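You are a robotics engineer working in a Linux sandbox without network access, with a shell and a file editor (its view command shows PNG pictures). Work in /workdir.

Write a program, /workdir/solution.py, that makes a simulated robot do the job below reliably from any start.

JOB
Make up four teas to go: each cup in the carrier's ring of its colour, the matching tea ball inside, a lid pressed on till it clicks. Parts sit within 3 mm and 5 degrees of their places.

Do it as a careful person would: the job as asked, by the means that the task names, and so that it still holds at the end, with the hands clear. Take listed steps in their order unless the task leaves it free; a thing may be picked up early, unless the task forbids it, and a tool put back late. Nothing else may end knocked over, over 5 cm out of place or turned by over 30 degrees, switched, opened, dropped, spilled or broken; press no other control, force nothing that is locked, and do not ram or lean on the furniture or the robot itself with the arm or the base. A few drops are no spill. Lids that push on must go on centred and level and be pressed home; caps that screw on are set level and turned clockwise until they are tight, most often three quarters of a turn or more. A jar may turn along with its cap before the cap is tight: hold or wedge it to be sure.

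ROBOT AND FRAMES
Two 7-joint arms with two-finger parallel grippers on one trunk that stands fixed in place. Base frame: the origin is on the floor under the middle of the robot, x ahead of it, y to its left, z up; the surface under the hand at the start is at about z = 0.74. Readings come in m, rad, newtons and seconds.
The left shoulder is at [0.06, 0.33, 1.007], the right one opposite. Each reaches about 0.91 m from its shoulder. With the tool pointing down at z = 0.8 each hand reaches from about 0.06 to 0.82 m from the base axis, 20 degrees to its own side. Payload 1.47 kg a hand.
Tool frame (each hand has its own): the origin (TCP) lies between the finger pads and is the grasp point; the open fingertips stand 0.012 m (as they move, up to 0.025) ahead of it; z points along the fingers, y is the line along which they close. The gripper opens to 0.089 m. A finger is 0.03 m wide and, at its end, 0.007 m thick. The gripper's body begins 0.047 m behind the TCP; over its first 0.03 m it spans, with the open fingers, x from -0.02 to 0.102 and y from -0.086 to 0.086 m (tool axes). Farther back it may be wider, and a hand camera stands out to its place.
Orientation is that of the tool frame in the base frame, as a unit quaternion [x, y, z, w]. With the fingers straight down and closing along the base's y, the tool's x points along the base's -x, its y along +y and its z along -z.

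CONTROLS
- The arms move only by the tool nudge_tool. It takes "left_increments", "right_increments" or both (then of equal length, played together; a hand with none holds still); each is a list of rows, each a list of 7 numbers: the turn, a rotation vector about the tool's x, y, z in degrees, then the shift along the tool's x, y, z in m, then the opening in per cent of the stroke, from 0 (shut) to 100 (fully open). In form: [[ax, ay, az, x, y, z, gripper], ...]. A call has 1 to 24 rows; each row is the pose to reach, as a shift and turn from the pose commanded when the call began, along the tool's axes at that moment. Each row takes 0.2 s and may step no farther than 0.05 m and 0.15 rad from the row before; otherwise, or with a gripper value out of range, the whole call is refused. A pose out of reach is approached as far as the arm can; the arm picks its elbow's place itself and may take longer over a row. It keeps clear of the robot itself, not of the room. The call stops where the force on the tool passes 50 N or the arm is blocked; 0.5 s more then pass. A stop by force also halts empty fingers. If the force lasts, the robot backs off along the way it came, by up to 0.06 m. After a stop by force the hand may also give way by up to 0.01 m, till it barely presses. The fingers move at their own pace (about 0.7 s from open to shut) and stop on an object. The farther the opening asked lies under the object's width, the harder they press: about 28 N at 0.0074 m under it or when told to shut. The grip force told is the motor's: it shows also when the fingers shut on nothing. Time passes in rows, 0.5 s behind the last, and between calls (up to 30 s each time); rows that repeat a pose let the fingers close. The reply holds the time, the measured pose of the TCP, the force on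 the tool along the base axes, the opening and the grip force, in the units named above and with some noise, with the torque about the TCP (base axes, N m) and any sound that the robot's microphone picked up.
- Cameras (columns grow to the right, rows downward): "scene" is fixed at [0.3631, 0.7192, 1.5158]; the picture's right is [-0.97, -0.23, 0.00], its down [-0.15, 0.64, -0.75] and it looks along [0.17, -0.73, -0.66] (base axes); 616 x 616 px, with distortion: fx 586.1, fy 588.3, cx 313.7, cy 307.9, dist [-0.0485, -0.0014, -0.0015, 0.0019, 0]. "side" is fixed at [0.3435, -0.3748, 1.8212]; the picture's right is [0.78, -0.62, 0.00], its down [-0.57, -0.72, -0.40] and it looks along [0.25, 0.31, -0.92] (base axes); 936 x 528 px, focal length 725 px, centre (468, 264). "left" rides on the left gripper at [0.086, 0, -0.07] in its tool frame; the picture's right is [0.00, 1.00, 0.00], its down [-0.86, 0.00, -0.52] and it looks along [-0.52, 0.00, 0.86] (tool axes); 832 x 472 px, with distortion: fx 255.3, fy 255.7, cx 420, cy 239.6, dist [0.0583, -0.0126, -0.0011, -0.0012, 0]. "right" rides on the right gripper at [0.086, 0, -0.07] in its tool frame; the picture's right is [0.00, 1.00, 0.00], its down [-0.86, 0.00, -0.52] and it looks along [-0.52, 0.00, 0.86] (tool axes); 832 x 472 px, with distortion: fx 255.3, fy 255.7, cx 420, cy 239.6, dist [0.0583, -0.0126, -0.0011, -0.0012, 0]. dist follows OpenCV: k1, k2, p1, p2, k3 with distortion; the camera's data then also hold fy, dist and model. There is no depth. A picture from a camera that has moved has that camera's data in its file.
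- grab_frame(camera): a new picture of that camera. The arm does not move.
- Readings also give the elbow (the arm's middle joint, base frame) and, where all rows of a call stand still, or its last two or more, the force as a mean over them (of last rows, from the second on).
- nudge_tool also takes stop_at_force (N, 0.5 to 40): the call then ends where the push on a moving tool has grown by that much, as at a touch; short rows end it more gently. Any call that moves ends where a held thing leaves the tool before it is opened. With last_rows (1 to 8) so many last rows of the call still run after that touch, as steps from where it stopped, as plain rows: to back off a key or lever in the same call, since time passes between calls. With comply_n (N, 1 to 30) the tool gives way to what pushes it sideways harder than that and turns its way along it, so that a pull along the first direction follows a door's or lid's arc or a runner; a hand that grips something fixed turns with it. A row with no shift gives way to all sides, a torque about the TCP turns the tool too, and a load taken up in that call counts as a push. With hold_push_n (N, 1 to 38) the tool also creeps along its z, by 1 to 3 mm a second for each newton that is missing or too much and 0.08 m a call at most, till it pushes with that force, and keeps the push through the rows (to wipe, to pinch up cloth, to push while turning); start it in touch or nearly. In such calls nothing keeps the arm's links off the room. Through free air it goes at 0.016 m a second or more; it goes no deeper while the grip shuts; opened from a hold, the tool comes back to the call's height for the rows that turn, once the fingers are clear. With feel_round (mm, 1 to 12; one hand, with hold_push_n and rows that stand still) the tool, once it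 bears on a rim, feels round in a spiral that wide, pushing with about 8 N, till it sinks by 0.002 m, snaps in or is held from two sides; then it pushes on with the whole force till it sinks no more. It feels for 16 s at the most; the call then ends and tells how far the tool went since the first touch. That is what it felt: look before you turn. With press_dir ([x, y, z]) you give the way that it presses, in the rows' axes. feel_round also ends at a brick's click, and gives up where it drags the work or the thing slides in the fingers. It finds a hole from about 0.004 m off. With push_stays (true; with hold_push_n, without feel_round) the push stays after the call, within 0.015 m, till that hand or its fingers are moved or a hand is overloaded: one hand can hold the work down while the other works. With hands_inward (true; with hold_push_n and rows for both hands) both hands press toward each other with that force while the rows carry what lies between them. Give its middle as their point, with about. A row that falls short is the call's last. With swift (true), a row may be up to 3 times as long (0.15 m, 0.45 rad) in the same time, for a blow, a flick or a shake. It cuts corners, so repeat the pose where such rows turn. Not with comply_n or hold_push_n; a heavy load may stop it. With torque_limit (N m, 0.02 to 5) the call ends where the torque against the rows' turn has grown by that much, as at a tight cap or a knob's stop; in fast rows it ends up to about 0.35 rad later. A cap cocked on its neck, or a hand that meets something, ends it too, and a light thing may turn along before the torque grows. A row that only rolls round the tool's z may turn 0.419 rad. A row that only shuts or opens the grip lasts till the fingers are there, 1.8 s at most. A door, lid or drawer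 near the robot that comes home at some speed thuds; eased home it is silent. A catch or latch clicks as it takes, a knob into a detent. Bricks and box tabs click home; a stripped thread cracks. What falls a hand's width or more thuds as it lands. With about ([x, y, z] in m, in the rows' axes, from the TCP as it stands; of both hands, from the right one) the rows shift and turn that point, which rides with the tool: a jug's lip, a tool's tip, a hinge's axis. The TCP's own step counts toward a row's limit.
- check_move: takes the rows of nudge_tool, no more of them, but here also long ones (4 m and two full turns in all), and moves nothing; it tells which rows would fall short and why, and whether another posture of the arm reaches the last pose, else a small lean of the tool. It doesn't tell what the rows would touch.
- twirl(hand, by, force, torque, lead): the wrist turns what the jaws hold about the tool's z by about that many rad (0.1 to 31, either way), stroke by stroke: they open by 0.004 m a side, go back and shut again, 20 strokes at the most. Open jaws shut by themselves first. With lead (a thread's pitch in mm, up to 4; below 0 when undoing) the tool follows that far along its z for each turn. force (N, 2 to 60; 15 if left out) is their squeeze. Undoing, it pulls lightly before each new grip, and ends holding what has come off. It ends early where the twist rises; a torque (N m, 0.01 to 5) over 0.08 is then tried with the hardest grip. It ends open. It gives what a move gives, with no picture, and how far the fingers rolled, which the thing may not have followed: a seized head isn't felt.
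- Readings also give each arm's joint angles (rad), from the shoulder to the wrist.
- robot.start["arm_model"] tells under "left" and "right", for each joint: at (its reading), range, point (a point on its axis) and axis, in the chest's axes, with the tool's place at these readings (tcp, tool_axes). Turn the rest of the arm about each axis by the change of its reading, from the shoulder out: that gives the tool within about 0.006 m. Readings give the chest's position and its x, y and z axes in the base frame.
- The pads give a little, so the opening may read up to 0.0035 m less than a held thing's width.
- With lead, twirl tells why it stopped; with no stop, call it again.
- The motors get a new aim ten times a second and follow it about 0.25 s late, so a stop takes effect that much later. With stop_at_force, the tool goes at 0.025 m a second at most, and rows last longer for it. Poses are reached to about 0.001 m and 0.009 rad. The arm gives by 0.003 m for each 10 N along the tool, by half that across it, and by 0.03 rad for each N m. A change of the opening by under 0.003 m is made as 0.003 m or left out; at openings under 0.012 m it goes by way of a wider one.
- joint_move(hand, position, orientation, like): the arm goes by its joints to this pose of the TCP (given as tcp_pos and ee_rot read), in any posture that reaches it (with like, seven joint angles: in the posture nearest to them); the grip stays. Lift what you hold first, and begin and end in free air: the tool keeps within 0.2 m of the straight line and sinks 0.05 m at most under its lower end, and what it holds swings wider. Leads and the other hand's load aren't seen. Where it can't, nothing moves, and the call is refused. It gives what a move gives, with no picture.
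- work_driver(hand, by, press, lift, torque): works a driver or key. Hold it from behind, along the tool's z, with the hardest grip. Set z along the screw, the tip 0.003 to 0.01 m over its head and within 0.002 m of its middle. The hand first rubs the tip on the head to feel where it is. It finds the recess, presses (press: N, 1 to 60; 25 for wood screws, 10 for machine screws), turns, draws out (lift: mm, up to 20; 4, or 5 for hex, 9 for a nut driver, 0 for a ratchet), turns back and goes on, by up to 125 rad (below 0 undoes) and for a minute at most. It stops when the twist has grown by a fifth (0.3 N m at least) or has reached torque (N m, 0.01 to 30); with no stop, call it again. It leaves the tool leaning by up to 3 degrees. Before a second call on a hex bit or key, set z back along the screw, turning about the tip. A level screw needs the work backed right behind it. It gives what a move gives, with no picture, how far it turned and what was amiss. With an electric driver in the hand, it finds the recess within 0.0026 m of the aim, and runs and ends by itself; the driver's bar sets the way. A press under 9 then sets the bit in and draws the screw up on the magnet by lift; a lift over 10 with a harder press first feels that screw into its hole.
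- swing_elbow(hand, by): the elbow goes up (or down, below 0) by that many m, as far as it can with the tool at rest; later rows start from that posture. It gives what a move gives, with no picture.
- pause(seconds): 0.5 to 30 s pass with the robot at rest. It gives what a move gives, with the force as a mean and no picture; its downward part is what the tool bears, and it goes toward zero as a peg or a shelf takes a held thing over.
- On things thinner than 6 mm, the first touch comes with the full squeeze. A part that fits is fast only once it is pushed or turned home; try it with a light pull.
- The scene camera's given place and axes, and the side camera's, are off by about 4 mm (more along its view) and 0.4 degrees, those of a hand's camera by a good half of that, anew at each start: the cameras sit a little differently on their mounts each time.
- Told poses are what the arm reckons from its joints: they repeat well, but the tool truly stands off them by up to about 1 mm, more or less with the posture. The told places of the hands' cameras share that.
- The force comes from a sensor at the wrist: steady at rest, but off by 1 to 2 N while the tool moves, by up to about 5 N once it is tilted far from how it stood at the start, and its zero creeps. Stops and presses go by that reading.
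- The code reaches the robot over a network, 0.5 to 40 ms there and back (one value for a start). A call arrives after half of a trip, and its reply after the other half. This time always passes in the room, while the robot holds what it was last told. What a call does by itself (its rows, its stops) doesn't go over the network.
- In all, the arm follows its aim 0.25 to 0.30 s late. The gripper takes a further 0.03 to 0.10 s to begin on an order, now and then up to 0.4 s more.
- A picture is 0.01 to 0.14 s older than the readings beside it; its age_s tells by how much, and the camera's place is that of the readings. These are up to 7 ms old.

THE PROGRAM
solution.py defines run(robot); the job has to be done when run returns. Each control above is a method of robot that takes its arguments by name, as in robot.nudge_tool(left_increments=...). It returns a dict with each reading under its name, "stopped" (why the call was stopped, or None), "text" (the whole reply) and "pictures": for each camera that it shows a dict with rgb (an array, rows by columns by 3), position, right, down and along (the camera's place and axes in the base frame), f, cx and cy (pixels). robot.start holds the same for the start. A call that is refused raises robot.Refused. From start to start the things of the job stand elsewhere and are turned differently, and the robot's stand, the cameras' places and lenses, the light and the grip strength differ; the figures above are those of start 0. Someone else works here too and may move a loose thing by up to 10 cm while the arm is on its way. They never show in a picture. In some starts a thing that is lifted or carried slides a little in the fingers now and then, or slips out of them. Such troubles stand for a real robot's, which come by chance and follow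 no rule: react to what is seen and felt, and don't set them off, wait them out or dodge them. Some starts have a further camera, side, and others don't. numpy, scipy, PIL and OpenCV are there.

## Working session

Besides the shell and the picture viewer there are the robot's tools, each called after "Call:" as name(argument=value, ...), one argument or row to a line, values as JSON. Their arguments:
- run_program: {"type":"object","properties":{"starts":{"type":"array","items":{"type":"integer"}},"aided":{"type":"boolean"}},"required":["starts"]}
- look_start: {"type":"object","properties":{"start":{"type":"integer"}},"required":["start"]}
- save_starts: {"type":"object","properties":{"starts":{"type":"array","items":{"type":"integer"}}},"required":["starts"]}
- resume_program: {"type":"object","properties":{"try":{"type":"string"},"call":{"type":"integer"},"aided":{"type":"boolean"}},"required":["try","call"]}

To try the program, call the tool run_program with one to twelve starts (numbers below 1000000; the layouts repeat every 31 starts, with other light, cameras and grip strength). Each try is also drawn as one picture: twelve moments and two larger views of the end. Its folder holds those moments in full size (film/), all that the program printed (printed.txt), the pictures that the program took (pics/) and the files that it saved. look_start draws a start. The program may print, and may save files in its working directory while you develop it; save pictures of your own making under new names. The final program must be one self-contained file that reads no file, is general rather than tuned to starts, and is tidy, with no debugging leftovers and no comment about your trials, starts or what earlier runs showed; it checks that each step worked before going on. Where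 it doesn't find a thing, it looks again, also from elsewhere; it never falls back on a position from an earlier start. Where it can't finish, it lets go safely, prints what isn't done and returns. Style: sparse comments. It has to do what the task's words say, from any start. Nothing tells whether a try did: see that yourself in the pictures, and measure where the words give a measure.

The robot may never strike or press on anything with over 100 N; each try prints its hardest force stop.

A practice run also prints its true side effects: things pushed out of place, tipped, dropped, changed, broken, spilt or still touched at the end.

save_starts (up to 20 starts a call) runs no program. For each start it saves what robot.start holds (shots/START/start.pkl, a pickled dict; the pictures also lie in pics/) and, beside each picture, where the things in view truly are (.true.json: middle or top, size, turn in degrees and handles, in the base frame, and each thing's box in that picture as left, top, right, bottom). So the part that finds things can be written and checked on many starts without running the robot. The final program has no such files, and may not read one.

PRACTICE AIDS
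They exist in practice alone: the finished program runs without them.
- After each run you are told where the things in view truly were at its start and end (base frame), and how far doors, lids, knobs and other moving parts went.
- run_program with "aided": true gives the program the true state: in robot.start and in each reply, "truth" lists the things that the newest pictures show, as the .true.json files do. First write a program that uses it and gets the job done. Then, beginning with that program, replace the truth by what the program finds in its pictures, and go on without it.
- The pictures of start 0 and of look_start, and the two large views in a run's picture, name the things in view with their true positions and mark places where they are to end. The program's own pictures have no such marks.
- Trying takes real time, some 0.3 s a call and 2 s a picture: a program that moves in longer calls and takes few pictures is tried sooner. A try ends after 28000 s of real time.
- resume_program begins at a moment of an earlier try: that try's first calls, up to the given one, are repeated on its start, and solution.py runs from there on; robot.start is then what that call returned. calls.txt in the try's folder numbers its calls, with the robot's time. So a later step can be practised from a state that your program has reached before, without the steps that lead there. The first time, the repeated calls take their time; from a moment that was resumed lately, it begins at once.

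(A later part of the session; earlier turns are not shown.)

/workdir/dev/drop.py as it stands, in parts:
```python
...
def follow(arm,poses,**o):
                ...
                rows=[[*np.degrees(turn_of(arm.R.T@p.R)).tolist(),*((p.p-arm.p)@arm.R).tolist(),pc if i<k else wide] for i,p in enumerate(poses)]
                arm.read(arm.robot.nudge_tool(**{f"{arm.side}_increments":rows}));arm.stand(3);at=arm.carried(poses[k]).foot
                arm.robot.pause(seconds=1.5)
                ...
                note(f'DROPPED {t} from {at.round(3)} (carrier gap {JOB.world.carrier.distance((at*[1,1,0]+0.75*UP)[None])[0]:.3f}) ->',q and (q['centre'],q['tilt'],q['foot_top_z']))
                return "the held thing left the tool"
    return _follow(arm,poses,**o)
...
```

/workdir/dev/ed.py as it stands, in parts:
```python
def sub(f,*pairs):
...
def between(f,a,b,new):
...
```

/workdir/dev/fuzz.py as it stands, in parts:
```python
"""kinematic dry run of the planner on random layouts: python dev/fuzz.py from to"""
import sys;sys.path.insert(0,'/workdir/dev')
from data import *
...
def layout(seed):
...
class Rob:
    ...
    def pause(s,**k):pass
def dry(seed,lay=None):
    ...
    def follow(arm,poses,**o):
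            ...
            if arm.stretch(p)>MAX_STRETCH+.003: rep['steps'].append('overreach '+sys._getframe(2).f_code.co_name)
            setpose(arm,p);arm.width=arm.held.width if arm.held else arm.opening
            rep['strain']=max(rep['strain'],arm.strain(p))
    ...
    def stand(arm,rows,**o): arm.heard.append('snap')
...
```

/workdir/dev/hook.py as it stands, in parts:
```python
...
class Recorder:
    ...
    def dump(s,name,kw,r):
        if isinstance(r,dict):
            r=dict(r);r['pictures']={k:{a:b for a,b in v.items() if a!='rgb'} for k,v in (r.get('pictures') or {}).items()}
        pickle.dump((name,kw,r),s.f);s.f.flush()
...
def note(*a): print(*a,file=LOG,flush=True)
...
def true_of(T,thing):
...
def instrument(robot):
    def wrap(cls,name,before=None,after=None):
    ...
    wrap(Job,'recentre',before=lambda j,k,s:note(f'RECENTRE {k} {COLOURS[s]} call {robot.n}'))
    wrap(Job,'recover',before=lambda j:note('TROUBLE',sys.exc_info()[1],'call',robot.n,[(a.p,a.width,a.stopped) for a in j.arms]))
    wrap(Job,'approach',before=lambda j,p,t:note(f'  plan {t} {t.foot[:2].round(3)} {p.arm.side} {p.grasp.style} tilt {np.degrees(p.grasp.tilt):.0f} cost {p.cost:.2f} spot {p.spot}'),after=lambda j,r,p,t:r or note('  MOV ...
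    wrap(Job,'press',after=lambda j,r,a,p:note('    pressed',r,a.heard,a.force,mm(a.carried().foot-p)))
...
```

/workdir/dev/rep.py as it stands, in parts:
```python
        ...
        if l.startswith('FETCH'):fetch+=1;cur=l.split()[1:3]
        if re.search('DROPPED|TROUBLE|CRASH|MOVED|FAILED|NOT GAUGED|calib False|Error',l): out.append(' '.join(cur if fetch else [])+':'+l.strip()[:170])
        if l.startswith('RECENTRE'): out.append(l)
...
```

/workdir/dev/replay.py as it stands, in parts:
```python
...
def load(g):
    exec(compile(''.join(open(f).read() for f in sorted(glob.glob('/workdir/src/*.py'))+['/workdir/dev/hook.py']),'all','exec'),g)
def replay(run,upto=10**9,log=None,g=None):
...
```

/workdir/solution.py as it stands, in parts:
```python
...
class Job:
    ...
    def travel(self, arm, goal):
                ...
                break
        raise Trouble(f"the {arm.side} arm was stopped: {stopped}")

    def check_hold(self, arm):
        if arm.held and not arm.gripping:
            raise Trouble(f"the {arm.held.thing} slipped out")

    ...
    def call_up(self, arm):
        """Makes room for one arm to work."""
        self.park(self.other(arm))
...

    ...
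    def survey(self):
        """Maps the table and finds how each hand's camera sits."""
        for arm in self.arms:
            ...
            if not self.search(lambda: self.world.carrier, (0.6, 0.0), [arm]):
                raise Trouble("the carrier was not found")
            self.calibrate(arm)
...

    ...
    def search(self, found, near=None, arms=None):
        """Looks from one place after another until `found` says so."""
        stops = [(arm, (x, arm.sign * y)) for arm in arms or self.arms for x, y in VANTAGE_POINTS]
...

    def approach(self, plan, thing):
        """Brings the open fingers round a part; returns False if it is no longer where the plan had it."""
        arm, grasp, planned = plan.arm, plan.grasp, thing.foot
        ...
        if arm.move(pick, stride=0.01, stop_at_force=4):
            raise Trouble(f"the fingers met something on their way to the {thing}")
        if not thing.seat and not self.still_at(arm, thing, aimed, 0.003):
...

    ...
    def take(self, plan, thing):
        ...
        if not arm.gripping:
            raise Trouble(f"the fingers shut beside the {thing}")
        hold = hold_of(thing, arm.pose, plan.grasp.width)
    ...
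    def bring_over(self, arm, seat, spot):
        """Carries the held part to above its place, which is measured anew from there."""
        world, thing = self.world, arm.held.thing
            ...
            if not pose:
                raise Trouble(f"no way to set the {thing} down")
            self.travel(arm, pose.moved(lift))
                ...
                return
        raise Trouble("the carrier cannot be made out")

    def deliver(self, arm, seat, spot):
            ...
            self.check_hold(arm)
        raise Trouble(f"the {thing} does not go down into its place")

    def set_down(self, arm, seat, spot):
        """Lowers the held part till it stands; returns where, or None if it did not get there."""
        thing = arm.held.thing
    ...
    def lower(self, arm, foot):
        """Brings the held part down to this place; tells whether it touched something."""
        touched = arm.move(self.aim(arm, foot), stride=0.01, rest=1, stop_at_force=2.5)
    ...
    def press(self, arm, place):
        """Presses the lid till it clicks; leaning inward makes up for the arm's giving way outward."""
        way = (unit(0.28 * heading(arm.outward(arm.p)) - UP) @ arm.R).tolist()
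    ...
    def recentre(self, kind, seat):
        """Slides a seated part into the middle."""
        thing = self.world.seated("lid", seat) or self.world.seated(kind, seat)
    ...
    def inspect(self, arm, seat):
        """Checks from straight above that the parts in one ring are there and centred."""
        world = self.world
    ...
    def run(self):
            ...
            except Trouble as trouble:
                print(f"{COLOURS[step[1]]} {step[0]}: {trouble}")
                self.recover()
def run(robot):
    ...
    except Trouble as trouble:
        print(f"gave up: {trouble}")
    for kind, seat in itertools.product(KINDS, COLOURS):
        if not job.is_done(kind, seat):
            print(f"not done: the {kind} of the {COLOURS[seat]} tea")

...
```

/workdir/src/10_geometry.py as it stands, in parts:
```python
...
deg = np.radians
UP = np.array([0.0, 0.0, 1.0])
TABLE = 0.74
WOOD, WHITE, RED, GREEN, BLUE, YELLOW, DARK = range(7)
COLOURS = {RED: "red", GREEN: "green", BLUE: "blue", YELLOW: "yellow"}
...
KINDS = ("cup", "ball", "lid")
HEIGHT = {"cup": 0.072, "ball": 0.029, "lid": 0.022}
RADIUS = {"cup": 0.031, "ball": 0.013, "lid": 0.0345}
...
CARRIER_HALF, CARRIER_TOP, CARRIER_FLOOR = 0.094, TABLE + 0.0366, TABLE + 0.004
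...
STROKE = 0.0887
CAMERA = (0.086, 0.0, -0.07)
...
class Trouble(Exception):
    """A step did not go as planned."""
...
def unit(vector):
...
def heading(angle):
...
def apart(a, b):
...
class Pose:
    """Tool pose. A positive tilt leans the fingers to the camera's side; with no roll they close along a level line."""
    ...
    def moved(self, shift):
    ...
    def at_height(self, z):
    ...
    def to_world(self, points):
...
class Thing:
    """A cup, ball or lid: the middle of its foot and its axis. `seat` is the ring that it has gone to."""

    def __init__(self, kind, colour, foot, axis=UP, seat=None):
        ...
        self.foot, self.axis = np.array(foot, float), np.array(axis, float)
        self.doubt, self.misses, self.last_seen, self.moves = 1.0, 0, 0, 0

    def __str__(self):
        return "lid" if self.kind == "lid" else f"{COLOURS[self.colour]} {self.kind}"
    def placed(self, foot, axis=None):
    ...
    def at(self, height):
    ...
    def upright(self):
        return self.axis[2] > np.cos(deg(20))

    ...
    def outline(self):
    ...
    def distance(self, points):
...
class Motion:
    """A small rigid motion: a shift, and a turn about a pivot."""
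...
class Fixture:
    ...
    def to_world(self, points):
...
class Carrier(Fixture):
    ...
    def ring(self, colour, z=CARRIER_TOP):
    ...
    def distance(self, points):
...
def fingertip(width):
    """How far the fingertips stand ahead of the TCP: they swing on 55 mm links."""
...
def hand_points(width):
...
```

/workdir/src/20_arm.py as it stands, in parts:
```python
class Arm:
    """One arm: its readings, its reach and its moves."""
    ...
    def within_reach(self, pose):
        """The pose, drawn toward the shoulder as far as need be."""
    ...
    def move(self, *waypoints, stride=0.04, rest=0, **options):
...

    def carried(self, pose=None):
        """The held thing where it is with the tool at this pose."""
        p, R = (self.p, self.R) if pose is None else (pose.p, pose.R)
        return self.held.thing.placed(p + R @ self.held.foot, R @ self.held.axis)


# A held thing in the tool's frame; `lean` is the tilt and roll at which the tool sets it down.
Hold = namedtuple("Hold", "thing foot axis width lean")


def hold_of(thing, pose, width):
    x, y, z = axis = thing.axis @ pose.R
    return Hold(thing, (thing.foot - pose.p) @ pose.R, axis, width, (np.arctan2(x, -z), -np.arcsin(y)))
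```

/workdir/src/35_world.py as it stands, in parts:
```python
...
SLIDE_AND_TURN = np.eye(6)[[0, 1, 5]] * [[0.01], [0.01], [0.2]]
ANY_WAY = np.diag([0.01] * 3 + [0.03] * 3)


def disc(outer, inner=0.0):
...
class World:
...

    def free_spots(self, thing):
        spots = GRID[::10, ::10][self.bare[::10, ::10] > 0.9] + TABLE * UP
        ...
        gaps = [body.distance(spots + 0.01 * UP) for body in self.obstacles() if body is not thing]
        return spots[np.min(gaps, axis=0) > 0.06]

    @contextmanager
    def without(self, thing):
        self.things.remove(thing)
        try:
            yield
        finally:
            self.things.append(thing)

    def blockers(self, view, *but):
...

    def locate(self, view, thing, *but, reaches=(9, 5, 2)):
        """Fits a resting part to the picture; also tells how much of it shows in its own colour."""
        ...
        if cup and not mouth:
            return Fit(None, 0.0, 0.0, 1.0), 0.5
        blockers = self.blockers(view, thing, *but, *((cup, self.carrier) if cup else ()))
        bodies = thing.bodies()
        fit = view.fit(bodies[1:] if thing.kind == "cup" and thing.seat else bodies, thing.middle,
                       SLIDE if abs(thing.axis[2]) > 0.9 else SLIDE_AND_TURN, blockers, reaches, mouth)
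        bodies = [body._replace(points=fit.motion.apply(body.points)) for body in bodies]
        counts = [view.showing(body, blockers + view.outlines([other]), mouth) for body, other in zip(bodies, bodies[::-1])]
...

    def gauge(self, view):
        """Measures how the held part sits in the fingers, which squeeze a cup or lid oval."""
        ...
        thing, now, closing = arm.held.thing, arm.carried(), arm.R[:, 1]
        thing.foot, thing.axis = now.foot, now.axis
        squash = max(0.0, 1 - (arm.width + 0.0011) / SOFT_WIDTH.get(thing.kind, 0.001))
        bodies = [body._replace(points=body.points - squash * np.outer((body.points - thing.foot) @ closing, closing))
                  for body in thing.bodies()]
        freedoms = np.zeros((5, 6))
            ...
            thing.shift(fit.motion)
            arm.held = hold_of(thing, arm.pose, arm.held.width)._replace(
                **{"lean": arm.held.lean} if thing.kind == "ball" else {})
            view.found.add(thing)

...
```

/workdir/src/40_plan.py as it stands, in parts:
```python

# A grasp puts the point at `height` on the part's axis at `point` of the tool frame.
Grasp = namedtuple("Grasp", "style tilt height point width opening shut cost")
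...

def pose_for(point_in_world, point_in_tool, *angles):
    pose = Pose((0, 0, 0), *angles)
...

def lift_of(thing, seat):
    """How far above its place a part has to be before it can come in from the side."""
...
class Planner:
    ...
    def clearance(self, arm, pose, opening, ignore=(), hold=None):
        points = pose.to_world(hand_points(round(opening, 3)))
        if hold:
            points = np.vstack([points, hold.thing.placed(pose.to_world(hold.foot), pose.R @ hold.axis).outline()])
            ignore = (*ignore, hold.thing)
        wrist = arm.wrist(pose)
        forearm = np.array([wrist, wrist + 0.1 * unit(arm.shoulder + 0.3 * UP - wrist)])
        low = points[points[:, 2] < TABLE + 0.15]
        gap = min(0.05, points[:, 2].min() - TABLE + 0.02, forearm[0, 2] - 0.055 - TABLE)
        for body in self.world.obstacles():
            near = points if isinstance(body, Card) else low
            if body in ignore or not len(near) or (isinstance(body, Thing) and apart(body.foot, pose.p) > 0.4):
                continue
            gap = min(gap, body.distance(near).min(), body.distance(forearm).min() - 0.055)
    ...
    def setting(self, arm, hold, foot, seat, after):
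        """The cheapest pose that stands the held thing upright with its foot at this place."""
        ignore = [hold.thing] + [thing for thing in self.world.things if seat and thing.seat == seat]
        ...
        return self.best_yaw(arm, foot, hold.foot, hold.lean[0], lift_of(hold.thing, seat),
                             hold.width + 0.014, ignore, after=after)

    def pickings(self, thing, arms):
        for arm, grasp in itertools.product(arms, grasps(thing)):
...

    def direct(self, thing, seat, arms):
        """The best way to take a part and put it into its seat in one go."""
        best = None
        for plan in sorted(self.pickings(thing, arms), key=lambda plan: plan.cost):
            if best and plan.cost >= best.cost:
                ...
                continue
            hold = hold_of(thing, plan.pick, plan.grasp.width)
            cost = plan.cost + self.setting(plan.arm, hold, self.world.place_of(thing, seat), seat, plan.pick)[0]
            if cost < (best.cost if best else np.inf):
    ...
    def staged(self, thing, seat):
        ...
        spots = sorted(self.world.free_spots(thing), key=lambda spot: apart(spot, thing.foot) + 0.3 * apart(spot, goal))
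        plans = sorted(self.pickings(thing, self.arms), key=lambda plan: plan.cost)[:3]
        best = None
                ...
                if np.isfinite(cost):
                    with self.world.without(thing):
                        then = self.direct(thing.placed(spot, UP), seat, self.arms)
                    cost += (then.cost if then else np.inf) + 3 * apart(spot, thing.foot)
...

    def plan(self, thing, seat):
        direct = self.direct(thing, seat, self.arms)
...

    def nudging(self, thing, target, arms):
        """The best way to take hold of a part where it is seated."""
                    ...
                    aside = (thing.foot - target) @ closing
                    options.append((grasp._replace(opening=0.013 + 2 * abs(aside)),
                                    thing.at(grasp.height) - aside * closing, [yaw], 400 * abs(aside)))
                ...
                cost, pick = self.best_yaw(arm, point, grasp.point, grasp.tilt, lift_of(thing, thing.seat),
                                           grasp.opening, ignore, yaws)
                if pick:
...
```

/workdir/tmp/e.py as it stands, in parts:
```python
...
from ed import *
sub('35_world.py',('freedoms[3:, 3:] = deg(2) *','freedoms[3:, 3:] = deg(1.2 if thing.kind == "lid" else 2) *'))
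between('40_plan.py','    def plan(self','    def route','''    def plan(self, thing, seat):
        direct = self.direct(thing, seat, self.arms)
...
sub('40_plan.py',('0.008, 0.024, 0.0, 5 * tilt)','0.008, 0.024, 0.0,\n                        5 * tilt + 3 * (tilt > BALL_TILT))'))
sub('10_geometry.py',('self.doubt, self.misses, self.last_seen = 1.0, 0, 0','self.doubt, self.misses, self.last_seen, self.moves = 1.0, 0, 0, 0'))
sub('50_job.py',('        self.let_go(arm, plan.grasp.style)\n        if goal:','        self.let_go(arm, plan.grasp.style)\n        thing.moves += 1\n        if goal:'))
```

```bash
cd /workdir && cp -r src src_v1 && python - <<'E'
import sys;sys.path.insert(0,'dev')
from ed import *
sub('10_geometry.py',
("""    \"\"\"A cup, ball or lid: the middle of its foot and its axis. `seat` is the ring that it has gone to.\"\"\"
""","""    \"\"\"A cup, ball or lid: the middle of its foot, its axis, and the ring that it has gone to.\"\"\"
"""),
("""        self.doubt, self.misses, self.last_seen, self.moves = 1.0, 0, 0, 0
""","""        self.doubt, self.misses, self.last_seen, self.moves = 1.0, 0, 0, 0
        self.upset, self.failures = False, Counter()
"""),
("return self.axis[2] > np.cos(deg(20))","return self.axis[2] > np.cos(deg(10))"))
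between('20_arm.py',"# A held thing in the tool's frame",None,'''# A held thing in the tool's frame; `lean` is the tilt and roll at which the tool sets it down.
Hold = namedtuple("Hold", "thing grasp foot axis lean")


def hold_of(thing, pose, grasp):
    x, y, z = axis = thing.axis @ pose.R
    lean = (np.arctan2(x, -z), -np.arcsin(y)) if grasp.style in ("rim", "boss") else (grasp.tilt, 0.0)
    return Hold(thing, grasp, (thing.foot - pose.p) @ pose.R, axis, lean)


def held_at(hold, pose):
    return hold.thing.placed(pose.to_world(hold.foot), pose.R @ hold.axis)
''')
sub('20_arm.py',('''    def carried(self, pose=None):
        """The held thing where it is with the tool at this pose."""
        p, R = (self.p, self.R) if pose is None else (pose.p, pose.R)
        return self.held.thing.placed(p + R @ self.held.foot, R @ self.held.axis)
''','''    def carried(self):
        return held_at(self.held, self.pose)
'''))
sub('35_world.py',
("ANY_WAY = np.diag([0.01] * 3 + [0.03] * 3)\n","ANY_WAY = np.diag([0.01] * 3 + [0.03] * 3)\nRESTING_LEANS = {\"cup\": (0, 30, 60, 83), \"ball\": (0, 43, 102), \"lid\": (0, 18, 35)}\n"),
("def free_spots(self, thing):","def free_spots(self, thing, room=0.06):"),
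("return spots[np.min(gaps, axis=0) > 0.06]","return spots[np.min(gaps, axis=0) > room]"),
('''    @contextmanager
    def without(self, thing):
        self.things.remove(thing)
        try:
            yield
        finally:
            self.things.append(thing)
''','''    @contextmanager
    def supposing(self, gone=None, added=()):
        real, self.things = self.things, [thing for thing in self.things if thing is not gone] + list(added)
        try:
            yield
        finally:
            self.things = real
'''),
("def locate(self, view, thing, *but, reaches=(9, 5, 2)):","def locate(self, view, thing, *but, reaches=(9, 5, 2), freedoms=None):"),
("return Fit(None, 0.0, 0.0, 1.0), 0.5","return Fit(Motion(thing.foot, np.zeros(6)), 0.0, 0.0, 1.0), 0.5"),
('''        bodies = thing.bodies()
        fit = view.fit(bodies[1:] if thing.kind == "cup" and thing.seat else bodies, thing.middle,
                       SLIDE if abs(thing.axis[2]) > 0.9 else SLIDE_AND_TURN, blockers, reaches, mouth)
''','''        if freedoms is None:
            freedoms = SLIDE if thing.upright else SLIDE_AND_TURN
        bodies = thing.bodies()
        fit = view.fit(bodies[1:] if thing.kind == "cup" and thing.seat else bodies, thing.middle, freedoms,
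                       blockers, reaches, mouth)
'''),
('''    def gauge(self, view):''','''    def agreement(self, guess, views, scales):
        """Fits a part that may lie any way to the pictures, ever less freely; tells how well it then agrees."""
        tip = 0.03 if guess.kind == "ball" else 0.15
        freedoms = np.diag([0.01, 0.01, 0.006, tip, tip, 0.2])
        for scale in scales:
            score, weight = 0.0, 0.0
            for view in views:
                fit, filled = self.locate(view, guess, freedoms=scale * freedoms,
                                          reaches=(14, 8, 4, 2) if scale == 1 else (4, 2))
                guess.shift(fit.motion)
                score, weight = score + fit.seen * fit.match * filled, weight + fit.seen
        return score / max(weight, 0.4 * len(views))

    def postures(self, view, thing):
        """The ways in which a fallen part could lie, on the table or on the carrier, the likeliest first."""
        known = [outline for outline in self.blockers(view, self.carrier)
                 if thing.kind == "cup" or getattr(outline.body.owner, "kind", None) != "cup"]
        axes = [np.cos(deg(lean)) * UP + np.sin(deg(lean)) * heading(azimuth) for lean in RESTING_LEANS[thing.kind]
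                for azimuth in deg(np.arange(0, 360, 30) if lean else [0])]
        scored = []
        for label in {body.label for body in thing.bodies()}:
            for pixel, radius in view.patches(label, view.covered(known)):
                point = view.on_plane(pixel, TABLE + 0.02)
                size = radius * np.linalg.norm(point - view.origin) / view.focal[0]
                if view.steepness(point) > deg(55) or not 0.45 < size / RADIUS[thing.kind] < 1.9:
                    continue
                for axis, support in itertools.product(axes, (TABLE, CARRIER_TOP, CARRIER_FLOOR + HEIGHT["cup"])):
                    guess = Thing(thing.kind, thing.colour, -axis * HEIGHT[thing.kind] / 2, axis)
                    middle = view.on_plane(pixel, support - guess.outline()[:, 2].min())
                    if support == TABLE or self.carrier.distance((middle * [1, 1, 0])[None])[0] < 0.01:
                        guess.foot += middle
                        scored.append((self.agreement(guess, [view], [1]), guess))
        return [guess for score, guess in sorted(scored, key=lambda pair: -pair[0]) if score > 0.5]

    def reinstate(self, thing, guesses, views):
        """Takes a fallen part back among the known things if one of the guesses holds in all the pictures."""
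        scores = [self.agreement(guess, views, (1, 0.3, 0.05)) for guess in guesses]
        best = guesses[np.argmax(scores)]
        if max(scores) < 0.6:
            return False
        thing.foot, thing.axis, thing.seat, thing.doubt, thing.upset = best.foot, best.axis, None, 1.0, False
        if best.upright:
            thing.foot, thing.axis = best.middle - UP * HEIGHT[thing.kind] / 2, UP
            if thing.kind != "lid" and np.linalg.norm(thing.foot - self.place_of(thing, thing.colour)) < 0.014:
                thing.seat, thing.foot[2] = thing.colour, self.place_of(thing, thing.colour)[2]
            elif thing.foot[2] < TABLE + 0.006:
                thing.foot[2] = TABLE
        self.things.append(thing)
        return True

    def gauge(self, view):'''),
('''        thing.foot, thing.axis = now.foot, now.axis
        squash''','''        thing.foot, thing.axis = now.foot, now.axis
        if arm.held.grasp.style == "across":
            return
        squash'''),
('''            arm.held = hold_of(thing, arm.pose, arm.held.width)._replace(
                **{"lean": arm.held.lean} if thing.kind == "ball" else {})
''','''            arm.held = hold_of(thing, arm.pose, arm.held.grasp)
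'''))
between('40_plan.py',"# A grasp puts","def pose_for",'''# A grasp puts the point at `height` on the part's axis at `point` of the tool frame; `tilt` is the tool's at set-down.
Jaws = namedtuple("Jaws", "width opening shut release")
Grasp = namedtuple("Grasp", "style jaws tilt height point cost")
Plan = namedtuple("Plan", "cost arm grasp pick spot")
JAWS = {"cup": Jaws(0.056, 0.08, 0.051, 0.076), "lid": Jaws(0.047, 0.066, 0.039, 0.062),
        "ball": Jaws(0.025, 0.044, 0.0, 0.04), "knob": Jaws(0.008, 0.024, 0.0, 0.013)}
BALL_TILT = deg(10.5)
TILT_RANGE = deg([-30, 58])


def grasps(thing):
    """The ways to take an upright part from above."""
    jaws = JAWS[thing.kind]
    tip = fingertip(jaws.width)
    if thing.kind == "cup":
        for tilt, depth in itertools.product(deg([0, 8, 15, 22, 30, 37, 44, 50, 58]), (0.019, 0.009)):
            yield Grasp("rim", jaws, tilt, 0.0695, (0, 0, tip - depth), tilt + 0.6 * (depth < 0.01))
    elif thing.kind == "lid":
        for tilt in deg([0, 5, 10, 14, 18, 25, 32, 40, 48, 56]):
            aside = -0.009 * min(1, tilt / deg(25))
            yield Grasp("boss", jaws, tilt, 0.011 + (0.0155 + aside) * np.sin(tilt), (aside, 0, tip), 2 * tilt)
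    else:
        knob = JAWS["knob"]
        for tilt in deg([0, 4, 8, 10, 12, 14, 16, 19, 22, 26]):
            yield Grasp("knob", knob, tilt, 0.0236, (-0.02 * tilt, 0, fingertip(knob.width)),
                        5 * tilt + 3 * (tilt > BALL_TILT))
        for tilt in deg([0, 15, 25, 32, 39, 45, 51, 58]):
            yield Grasp("body", jaws, tilt, 0.0105, (-0.009 * min(1, tilt / deg(30)), 0, tip - 0.005), 0.5 + tilt)


def grasp_across(thing, yaw, tilt):
    """A grasp of a toppled part that stands it up if the tool can tilt that far, and else leaves it lying."""
    x, _, z = thing.axis @ Pose((0, 0, 0), yaw, tilt).R
    needed = np.arctan2(x, -z)
    final = np.clip(needed, *TILT_RANGE)
    short = abs(needed - final)
    jaws = JAWS[thing.kind]
    height, depth = {"cup": (0.0695, 0.014), "ball": (0.0105, 0.004),
                     "lid": (0.011 + 0.0155 * abs(np.sin(needed)), 0.0)}[thing.kind]
    cost = 4 * abs(needed) if thing.kind == "lid" else 0.3 * abs(needed)
    final, cost = (final, cost + 5 * short) if short < deg(16) else (tilt, 8 + abs(tilt))
    return Grasp("across", jaws, final, height, (0, 0, fingertip(jaws.width) - depth), cost)


''')
sub('40_plan.py',
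('''        if hold:
            points = np.vstack([points, hold.thing.placed(pose.to_world(hold.foot), pose.R @ hold.axis).outline()])
            ignore = (*ignore, hold.thing)
        wrist = arm.wrist(pose)
        forearm = np.array([wrist, wrist + 0.1 * unit(arm.shoulder + 0.3 * UP - wrist)])
        low = points[points[:, 2] < TABLE + 0.15]
        gap = min(0.05, points[:, 2].min() - TABLE + 0.02, forearm[0, 2] - 0.055 - TABLE)
''','''        wrist = arm.wrist(pose)
        forearm = np.array([wrist, wrist + 0.1 * unit(arm.shoulder + 0.3 * UP - wrist)])
        gap = min(0.05, points[:, 2].min() - TABLE + 0.02, wrist[2] - 0.055 - TABLE)
        if hold:
            load = held_at(hold, pose).outline()
            points, ignore, gap = np.vstack([points, load]), (*ignore, hold.thing), min(gap, load[:, 2].min() - TABLE)
        low = points[points[:, 2] < TABLE + 0.15]
'''),
("hold.width + 0.014, ignore","hold.grasp.jaws.width + 0.014, ignore"),
('"""The cheapest pose that stands the held thing upright with its foot at this place."""','"""The cheapest pose that sets the held thing down with its foot at this place."""'))
between('40_plan.py',"    def pickings","    def direct",'''    def pickings(self, thing):
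        """The ways to take a part, the cheapest first."""
        plans = []
        for arm in self.arms:
            if thing.upright:
                options = [(grasp, grasp.tilt, None) for grasp in grasps(thing)]
            else:
                middle, azimuth = arm.outward(thing.foot), np.arctan2(thing.axis[1], thing.axis[0])
                yaws = [yaw for yaw in azimuth + np.pi * np.arange(-1, 4) if abs(yaw - middle) < deg(130)]
                options = [(grasp_across(thing, yaw, tilt), tilt, [yaw])
                           for yaw in yaws for tilt in np.linspace(*TILT_RANGE, 12)]
            for grasp, tilt, yaws in options:
                cost, pick = self.best_yaw(arm, thing.at(grasp.height), grasp.point, tilt, 0.04,
                                           grasp.jaws.opening, [thing], yaws)
                if pick and lowest_of_hand(pick, grasp.jaws.width) > TABLE + 0.001:
                    cost += grasp.cost + 0.5 * apart(thing.foot, arm.shoulder) + thing.failures[arm, grasp]
                    plans.append(Plan(cost, arm, grasp, pick, None))
        return sorted(plans, key=lambda plan: plan.cost)

''')
sub('40_plan.py',
("def direct(self, thing, seat, arms):","def direct(self, thing, seat):"),
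("for plan in sorted(self.pickings(thing, arms), key=lambda plan: plan.cost):","for plan in self.pickings(thing):"),
("""            hold = hold_of(thing, plan.pick, plan.grasp.width)
            cost = plan.cost + self.setting(plan.arm, hold, self""","""            hold = hold_of(thing, plan.pick, plan.grasp)
            cost = plan.cost + self.setting(plan.arm, hold, self"""),
("plans = sorted(self.pickings(thing, self.arms), key=lambda plan: plan.cost)[:3]","plans = self.pickings(thing)[:3]"),
("hold = hold_of(thing, plan.pick, plan.grasp.width)","hold = hold_of(thing, plan.pick, plan.grasp)"),
("""                    with self.world.without(thing):
                        then = self.direct(thing.placed(spot, UP), seat, self.arms)""","""                    with self.world.supposing(gone=thing):
                        then = self.direct(thing.placed(spot, UP), seat)"""),
("def lift_of(","""def lowest_of_hand(pose, width):
    return pose.to_world(hand_points(width))[:, 2].min()


def lift_of("""),
("""options.append((grasp._replace(opening=0.013 + 2 * abs(aside)),""","""options.append((grasp._replace(jaws=grasp.jaws._replace(opening=0.013 + 2 * abs(aside))),"""),
("grasp.opening, ignore, yaws)","grasp.jaws.opening, ignore, yaws)"))
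between('40_plan.py',"    def plan(self","    def nudging",'''    def righting(self, thing):
        """A way to take a toppled part to a roomy spot of the table."""
        options = []
        for plan in self.pickings(thing)[:6]:
            hold, pose = hold_of(thing, plan.pick, plan.grasp), Pose((0, 0, 0), 0.0, plan.grasp.tilt)
            load = held_at(hold, pose)
            rise = load.foot[2] - min(load.outline()[:, 2].min(), lowest_of_hand(pose, plan.grasp.jaws.width))
            for spot in self.world.free_spots(thing, 0.09)[::2] + rise * UP:
                reach = apart(spot, plan.arm.shoulder)
                if reach < 0.69 and spot[1] * plan.arm.sign > -0.1:
                    cost = plan.cost + self.setting(plan.arm, hold, spot, None, plan.pick)[0]
                    options.append(plan._replace(cost=cost + apart(spot, thing.foot) + 3 * abs(reach - 0.5), spot=spot))
        return min((plan for plan in options if np.isfinite(plan.cost)), key=lambda plan: plan.cost, default=None)

    def plan(self, thing, seat):
        if not thing.upright:
            return self.righting(thing)
        direct = self.direct(thing, seat)
        if direct and (direct.cost < 3.0 or thing.moves > 2):
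            return direct
        staged = self.staged(thing, seat)
        return staged if not direct or (staged and staged.cost + 0.5 < direct.cost) else direct

    def shut_in(self):
        """The balls and lids that could not be reached once the cups stand in the carrier."""
        carrier = self.world.carrier
        cups = [Thing("cup", seat, carrier.ring(seat, CARRIER_FLOOR)) for seat in COLOURS]
        with self.world.supposing(added=cups):
            return [thing for thing in self.world.things if thing.kind != "cup" and not thing.seat
                    and thing.foot[0] > carrier.origin[0] + CARRIER_HALF and not self.pickings(thing)]

''')
E
cat > src/50_job.py <<'E'


TOLERANCE = 0.0017
ATTEMPTS = 8
VANTAGE_POINTS = [(0.42, 0.2), (0.72, 0.35), (0.72, 0.1), (0.5, 0.5), (0.33, 0.0), (0.8, 0.5), (0.33, 0.4), (0.58, 0.25)]


class Job:
    def __init__(self, robot):
        self.robot, self.world = robot, World()
        self.arms = [Arm(robot, "left"), Arm(robot, "right")]
        self.planner = Planner(self.world, self.arms)
        self.done, self.attempts = set(), Counter()

    def other(self, arm):
        return self.arms[1 - self.arms.index(arm)]

    def picture(self, arm):
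        return View(self.robot.grab_frame(camera=arm.side)["pictures"][arm.side], arm, self.other(arm))

    def look(self, arm, survey=False):
        view = self.picture(arm)
        if survey:
            self.world.map_table(view)
            self.world.find_card()
        self.world.observe(view)
        return view

    def travel(self, arm, goal):
        for _ in range(2):
            stopped = arm.move(*self.planner.route(arm, goal), stride=0.03 if arm.held else 0.045, rest=1)
            self.check_hold(arm)
            if not stopped:
                return arm.settle(goal, 0.003)
            if "left the tool" not in stopped:
                break
        raise Trouble(f"the {arm.side} arm was stopped: {stopped}")

    def check_hold(self, arm):
        if arm.held and not arm.gripping:
            raise Trouble(f"the {arm.held.thing} slipped out")

    def park(self, arm):
        place = np.array([0.44, arm.sign * 0.46, 0.99])
        pose = Pose(place, arm.outward(place))
        if arm.off(pose) > 0.01:
            self.travel(arm, pose)
        if arm.twisted:
            arm.reposture(pose)

    def call_up(self, arm):
        """Makes room for one arm to work."""
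        self.park(self.other(arm))
        if arm.twisted:
            self.park(arm)

    def hover(self, arm, point, height):
        """Brings the camera straight above a point, or as near as it gets."""
        eye = np.array([point[0], point[1], TABLE + height])
        arm.opening = arm.opening if arm.held else STROKE
        pose = self.planner.best_yaw(arm, eye, CAMERA, deg(18), 0.0, arm.opening, (), after=arm.pose)[1]
        while not pose or self.planner.clearance(arm, pose, arm.opening, hold=arm.held) < 0.002:
            pose = arm.within_reach(pose_for(eye, CAMERA, arm.outward(eye), deg(30)))
            eye = eye + 0.02 * heading(arm.outward(eye)) + 0.005 * UP
        self.travel(arm, pose)

    def overlook(self, arm, point, height=0.25):
        self.hover(arm, point, height)
        return self.look(arm)

    def tour(self, near=None, arms=None):
        """Takes a hand to one vantage point after another: the nearest first, or else the least seen."""
        arms = arms or self.arms
        stops = [(arm, (x, arm.sign * y)) for arm in arms for x, y in VANTAGE_POINTS]
        if near is not None:
            stops.append((min(arms, key=lambda arm: apart(arm.shoulder, near)), tuple(near)))
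        while stops:
            arm, point = min(stops, key=lambda stop: -self.world.unexplored(stop[1]) if near is None else apart(stop[1], near))
            stops.remove((arm, point))
            try:
                self.call_up(arm)
                self.hover(arm, point, 0.31)
            except Trouble:
                continue
            yield arm

    def search(self, found, near=None, arms=None):
        """Looks from one place after another until `found` says so."""
        for arm in () if found() else self.tour(near, arms):
            self.look(arm, survey=True)
            if found():
                break
        return found()

    def survey(self):
        """Maps the table and finds how each hand's camera sits."""
        for arm in self.arms:
            self.park(arm)
        for arm in self.arms:
            self.look(arm, survey=True)
        for arm in self.arms:
            self.call_up(arm)
            place = np.array([0.56, arm.sign * 0.3, 1.0])
            self.travel(arm, Pose(place, arm.outward(place), deg(42)))
            self.look(arm, survey=True)
            if not self.search(lambda: self.world.carrier, (0.6, 0.0), [arm]):
                raise Trouble("the carrier was not found")
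            self.calibrate(arm)
        self.search(lambda: all(self.world.count(kind) >= len(COLOURS) for kind in KINDS))

    def calibrate(self, arm):
        for _ in range(3):
            views, before = [], self.world.carrier.origin
            for turn, back in ((65, 0.125), (0, 0.17), (-65, 0.125)):
                middle = self.world.carrier.to_world(CARRIER_TOP * UP)
                yaw = arm.outward(middle) + arm.sign * deg(turn)
                self.travel(arm, arm.within_reach(pose_for(middle, (0.03, 0, back), yaw)))
                views.append(self.look(arm, survey=True))
            if apart(before, self.world.carrier.origin) < 0.015 and self.world.calibrate(arm, views):
                return

    def examine(self, thing):
        """Finds a part that may have fallen, and how it lies."""
        world = self.world
        if thing in world.things:
            world.things.remove(thing)
        for arm in self.tour(thing.foot):
            guesses = world.postures(self.picture(arm), thing)
            if guesses:
                middle, views = guesses[0].middle, []
                for aside in (0.11, -0.11, 0.0):
                    outward = arm.outward(middle)
                    self.hover(arm, middle + aside * heading(outward + np.pi / 2) + 0.5 * abs(aside) * heading(outward),
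                               middle[2] - TABLE + 0.19)
                    views.insert(0, self.picture(arm))
                if world.reinstate(thing, guesses[:3] + world.postures(views[0], thing)[:9], views):
                    return
        raise Trouble(f"the {thing} was not found")

    def approach(self, plan, thing):
        """Brings the open fingers round a part; returns False if it is no longer where the plan had it."""
        arm, planned = plan.arm, thing.foot
        self.call_up(arm)
        arm.opening = plan.grasp.jaws.opening
        self.travel(arm, plan.pick.moved(0.04 * UP))
        if not thing.seat and not self.still_at(arm, thing, planned, 0.008):
            return False
        pick, aimed = plan.pick.moved(thing.foot - planned), thing.foot
        arm.settle(pick.moved(0.04 * UP), 0.002)
        if arm.move(pick, stride=0.01, stop_at_force=4):
            raise Trouble(f"the fingers met something on their way to the {thing}")
        if not thing.seat and not self.still_at(arm, thing, aimed, 0.003):
            self.withdraw(arm)
            return False
        return True

    def still_at(self, arm, thing, place, within):
        if thing in self.look(arm).found and apart(thing.foot, place) < within:
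            return True
        self.robot.pause(seconds=1.0)
        return False

    def take(self, plan, thing):
        arm = plan.arm
        arm.grip(plan.grasp.jaws.shut)
        if not arm.gripping:
            arm.grip(plan.grasp.jaws.opening)
            raise Trouble(f"the fingers shut beside the {thing}")
        hold = hold_of(thing, arm.pose, plan.grasp)
        arm.held = hold._replace(foot=hold.foot * [1, 0, 1])

    def aim(self, arm, foot):
        """The pose that has the held part ready to be set down, with its foot at this place."""
        return pose_for(foot, arm.held.foot, arm.pose.yaw, *arm.held.lean)

    def bring_over(self, arm, seat, spot):
        """Carries the held part to above its place, which is measured anew from there."""
        world, thing = self.world, arm.held.thing
        lift = lift_of(thing, seat) * UP
        for _ in range(4):
            foot = world.place_of(thing, seat, spot)
            pose = self.planner.setting(arm, arm.held, foot, seat, arm.pose)[1]
            if not pose:
                raise Trouble(f"no way to set the {thing} down")
            self.travel(arm, pose.moved(lift))
            view = self.look(arm)
            if not seat:
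                return
            if world.carrier not in view.found:
                self.overlook(arm, world.carrier.origin, 0.31)
            elif apart(foot, world.place_of(thing, seat)) < 0.008:
                return
        raise Trouble("the carrier cannot be made out")

    def deliver(self, arm, seat, spot):
        thing = arm.held.thing
        for _ in range(3):
            self.bring_over(arm, seat, spot)
            place = self.set_down(arm, seat, spot)
            if place is not None:
                thing.foot, thing.axis, thing.seat, thing.doubt = place, UP, seat, 1.0
                thing.upset, thing.moves = arm.held.grasp.style == "across", thing.moves + 1
                return self.let_go(arm)
            above = self.world.place_of(thing, seat, spot) + lift_of(thing, seat) * UP
            arm.move(arm.pose.at_height(self.aim(arm, above).p[2]), stride=0.01)
            self.check_hold(arm)
        raise Trouble(f"the {thing} does not go down into its place")

    def set_down(self, arm, seat, spot):
        """Lowers the held part till it stands; returns where, or None if it did not get there."""
        thing = arm.held.thing
        place = self.world.place_of(thing, seat, spot)
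        arm.settle(self.aim(arm, place + (lift_of(thing, seat) - 0.005) * UP))
        # A tilted hand would wedge in the cup, so it lets the ball go a little short of the floor.
        short = max(0.0, 0.04 * (abs(arm.pose.tilt) - BALL_TILT - deg(1))) * bool(seat and thing.kind == "ball")
        if seat:
            if self.lower(arm, place + (short + 0.011) * UP):
                return None
            if thing.kind == "lid":
                self.look(arm)
                place = self.world.place_of(thing, seat)
            arm.settle(self.aim(arm, place + (short + 0.009) * UP), 0.0005)
        self.lower(arm, place + (short or -0.003) * UP)
        if seat and thing.kind == "lid":
            return place if self.press(arm, place) else None
        return place if arm.carried().foot[2] < place[2] + short + (0.006 if seat else 0.012) else None

    def lower(self, arm, foot):
        """Brings the held part down to this place; tells whether it touched something."""
        touched = arm.move(self.aim(arm, foot), stride=0.01, rest=1, stop_at_force=2.5)
        self.check_hold(arm)
        return bool(touched)

    def press(self, arm, place):
        """Presses the lid till it clicks; leaning inward makes up for the arm's giving way outward."""
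        way = (unit(0.28 * heading(arm.outward(arm.p)) - UP) @ arm.R).tolist()
        arm.heard.clear()
        for force in (12, 18, 22, 26, 30):
            arm.stand(4, hold_push_n=force, press_dir=way)
            if "snap" in arm.heard or arm.carried().foot[2] > place[2] + 0.0045:
                break
        arm.stand(3, hold_push_n=2, press_dir=way)
        return "snap" in arm.heard

    def let_go(self, arm):
        arm.grip(arm.held.grasp.jaws.release)
        arm.held = None
        self.withdraw(arm)

    def withdraw(self, arm):
        pose = arm.within_reach(arm.pose.at_height(max(arm.p[2] + 0.04, TABLE + 0.13)))
        if arm.move(pose, stride=0.02, rest=1):
            arm.move(pose, stride=0.02, rest=1)
        arm.raise_elbow()

    def carry(self, plan, thing, seat):
        """Brings a part to its seat, or to the plan's spot on the table."""
        arm, goal = plan.arm, seat if plan.spot is None else None
        try:
            if not self.approach(plan, thing):
                thing.upset = not thing.upright or self.attempts[thing.kind, seat] > 2
                self.overlook(arm, thing.foot)
                return
            self.take(plan, thing)
            arm.move(arm.pose.moved(0.02 * UP), stride=0.01)
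            self.check_hold(arm)
            self.deliver(arm, goal, plan.spot)
        except Trouble:
            thing.failures[arm, plan.grasp] += 1
            thing.upset = not thing.seat
            raise
        if goal:
            self.inspect(arm, seat)

    def fetch(self, kind, seat):
        world = self.world
        if not self.search(lambda: world.loose(kind, seat)):
            self.attempts[kind, seat] += ATTEMPTS // 2
            self.examine(Thing(kind, WHITE if kind == "lid" else seat, world.carrier.origin))
        things = sorted(world.loose(kind, seat), key=lambda thing: (
            apart(thing.foot, world.carrier.ring(seat)) + thing.misses if kind == "lid" else -thing.last_seen))
        for thing in (self.planner.shut_in() if kind == "cup" else []) + things:
            goal = seat if thing.kind == "lid" else thing.colour
            plan = self.planner.plan(thing, goal) if thing.kind == kind else self.planner.staged(thing, goal)
            if plan:
                return self.carry(plan, thing, goal)
        if things:
            raise Trouble("there is no way to take it")

    def recentre(self, kind, seat):
        """Slides a seated part into the middle."""
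        thing = self.world.seated("lid", seat) or self.world.seated(kind, seat)
        arm = self.planner.nudging(thing, self.target(thing), self.arms).arm
        self.call_up(arm)
        if thing in self.inspect(arm, seat).found and thing not in self.done:
            plan = self.planner.nudging(thing, self.target(thing), [arm])
            self.approach(plan, thing)
            self.take(plan, thing)
            goal = arm.pose.moved((self.target(thing) - arm.carried().foot) * [1, 1, 0])
            for _ in range(2):
                if apart(arm.p, goal.p) > 0.0003:
                    arm.move(goal, rest=1, stop_at_force=4)
            shift = (arm.carried().foot - thing.foot) * [1, 1, 0]
            for rider in self.world.riders(thing):
                rider.foot = rider.foot + shift
            self.let_go(arm)
            self.inspect(arm, seat)

    def target(self, thing):
        return self.world.place_of(thing, thing.seat) if thing.kind == "ball" else self.world.carrier.ring(thing.seat)

    def inspect(self, arm, seat):
        """Checks from straight above that the parts in one ring are there and centred."""
        world = self.world
        view = self.overlook(arm, world.carrier.ring(seat))
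        if apart(view.origin, world.carrier.ring(seat)) > 0.02:
            view = self.overlook(arm, world.carrier.ring(seat))
        cup, ball, lid = (world.seated(kind, seat) for kind in KINDS)
        for thing in (lid,) if lid else (cup, ball):
            if thing in view.found and apart(thing.foot, self.target(thing)) < TOLERANCE:
                self.done.add(thing)
            else:
                self.done.discard(thing)
        if ball and ball in self.done and apart(ball.foot, world.carrier.ring(seat)) > 1.4 * TOLERANCE:
            self.done.discard(lid or cup)
        return view

    def is_done(self, kind, seat):
        return self.world.seated(kind, seat) in self.done

    def free_hand(self, arm):
        """Leaves a hand empty and clear of the table after a step that failed."""
        if not arm.held:
            if arm.p[2] < TABLE + 0.12:
                self.withdraw(arm)
            return
        thing = arm.held.thing
        if arm.gripping and not thing.seat:
            arm.move(arm.pose.at_height(max(arm.p[2], TABLE + 0.15)), stride=0.02)
            for spot in sorted(self.world.free_spots(thing), key=lambda spot: apart(spot, arm.p) + apart(spot, arm.shoulder)):
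                if self.planner.setting(arm, arm.held, spot, None, arm.pose)[1]:
                    return self.deliver(arm, None, spot)
            arm.move(arm.pose.at_height(TABLE), stride=0.01, stop_at_force=2.5)
        if not thing.seat:
            thing.foot, thing.upset = arm.carried().foot, True
        self.let_go(arm)
        self.robot.pause(seconds=1.5)

    def next_step(self):
        for index, kind in enumerate(KINDS):
            seats = [seat for seat in COLOURS if not self.is_done(kind, seat) and self.attempts[kind, seat] < ATTEMPTS
                     and all(self.world.seated(earlier, seat) for earlier in KINDS[:index])]
            if seats:
                return kind, min(seats, key=lambda seat: (self.attempts[kind, seat] // 4,
                                                          -round(self.world.carrier.ring(seat)[0], 1)))
        return None

    def work(self):
        while step := self.next_step():
            self.attempts[step] += 1
            try:
                for arm in self.arms:
                    self.free_hand(arm)
                for thing in [thing for thing in self.world.things if thing.upset]:
                    self.examine(thing)
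                (self.recentre if self.world.seated(*step) else self.fetch)(*step)
            except Trouble as trouble:
                print(f"{COLOURS[step[1]]} {step[0]}: {trouble}")

    def run(self):
        self.survey()
        self.work()
        # Each finished tea is checked once more, now that its neighbours have been handled.
        for seat in COLOURS:
            if self.is_done("lid", seat):
                self.done.discard(self.world.seated("lid", seat))
                self.attempts["lid", seat] = ATTEMPTS // 2
        self.work()

    def stand_down(self):
        for step, arm in itertools.product((self.free_hand, self.park), self.arms):
            try:
                step(arm)
            except Trouble as trouble:
                print(f"{arm.side} arm: {trouble}")


def run(robot):
    job = Job(robot)
    try:
        job.run()
    except Trouble as trouble:
        print(f"gave up: {trouble}")
    job.stand_down()
    for kind, seat in itertools.product(KINDS, COLOURS):
        if not job.is_done(kind, seat):
            print(f"not done: the {kind} of the {COLOURS[seat]} tea")
E
python - <<'E'
import sys;sys.path.insert(0,'/workdir/dev')
from ed import *
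sub('/workdir/dev/hook.py',
("""    wrap(Job,'recover',before=lambda j:note('TROUBLE',sys.exc_info()[1],'call',robot.n,[(a.p,a.width,a.stopped) for a in j.arms]))
""","""    def troubled(e,*a): Exception.__init__(e,*a);note('TROUBLE',*a,'call',robot.n)
    Trouble.__init__=troubled
    def pose_s(t): return f'{t} mid {t.middle.round(3)} lean {np.degrees(np.arccos(np.clip(t.axis[2],-1,1))):.0f} az {np.degrees(np.arctan2(t.axis[1],t.axis[0])):.0f} seat {t.seat}'
    def reinstated(w,r,t,g,v):
        q=true_of(robot.truth,t);note(f'  EXAMINED #{robot.n}',r,pose_s(t),'true',q and (q['centre'],q['tilt']))
    wrap(World,'reinstate',after=reinstated)
    wrap(World,'postures',after=lambda w,r,v,t:note(f'    #{robot.n} postures',len(r),r and pose_s(r[0])))
"""),
("tilt {np.degrees(p.grasp.tilt):.0f} cost","tilt {np.degrees(p.pick.tilt):.0f}>{np.degrees(p.grasp.tilt):.0f} cost"))
sub('/workdir/dev/drop.py',("at=arm.carried(poses[k]).foot","at=held_at(arm.held,poses[k]).foot"))
sub('/workdir/dev/fuzz.py',("arm.held.width if","arm.held.grasp.jaws.width if"))
sub('/workdir/dev/rep.py',("'DROPPED|","'EXAMINED|DROPPED|"))
E
./build.sh hook; for s in 32 92 183 226 230 323 236; do python dev/fuzz.py $s $((s+1)) | cut -c1-250; done
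```

```text
1705 solution.py
32 OK 29 gap 0.033  strain 0.00   [] 3s
92 OK 28 gap 0.017  strain 0.12   [] 3s
183 OK 30 gap 0.057  strain 0.00   [] 7s
226 OK 31 gap 0.028  strain 0.00   [] 8s
230 OK 28 gap 0.017  strain 0.12   [] 3s
323 FAIL 33 gap 0.141  strain 0.06  {'blue lid: there is no way to take it': 8} [('lid', [0.86, -0.07], [-0.096, -0.14])] 67s
236 OK 30 gap 0.002 travel approach strain 0.18   [] 5s
```

```bash
cd /workdir && cat > /tmp/d.py <<'E'
import sys;sys.path.insert(0,'/workdir/dev')
from fuzz import *
job=Job(Rob());W=job.world;P=job.planner;W.things,W.carrier,W.card=layout(323);W.bare[:]=(GRID[...,0]>.3)&(GRID[...,0]<1)&(abs(GRID[...,1])<.65)
t=[t for t in W.things if apart(t.foot,(.86,-.07))<.01][0]
print([str(x) for x in P.shut_in()])
for p in P.pickings(t): print(p.cost,p.arm.side,np.degrees(p.pick.angles))
print(P.staged(t,RED))
W.things=[t]+[Thing('cup',s,W.carrier.ring(s,CARRIER_FLOOR),seat=s) for s in COLOURS]
for p in P.pickings(t): print(p.cost,p.arm.side,np.degrees(p.pick.angles),np.degrees(p.grasp.tilt))
print(P.staged(t,RED))
E
python /tmp/d.py
```

```text
['lid']
1.8657990579760417 right [192.04779875  40.           0.        ]
2.847935087914786 right [198.04779875  48.           0.        ]
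3.8869271469075883 right [204.04779875  56.           0.        ]
None
None
```

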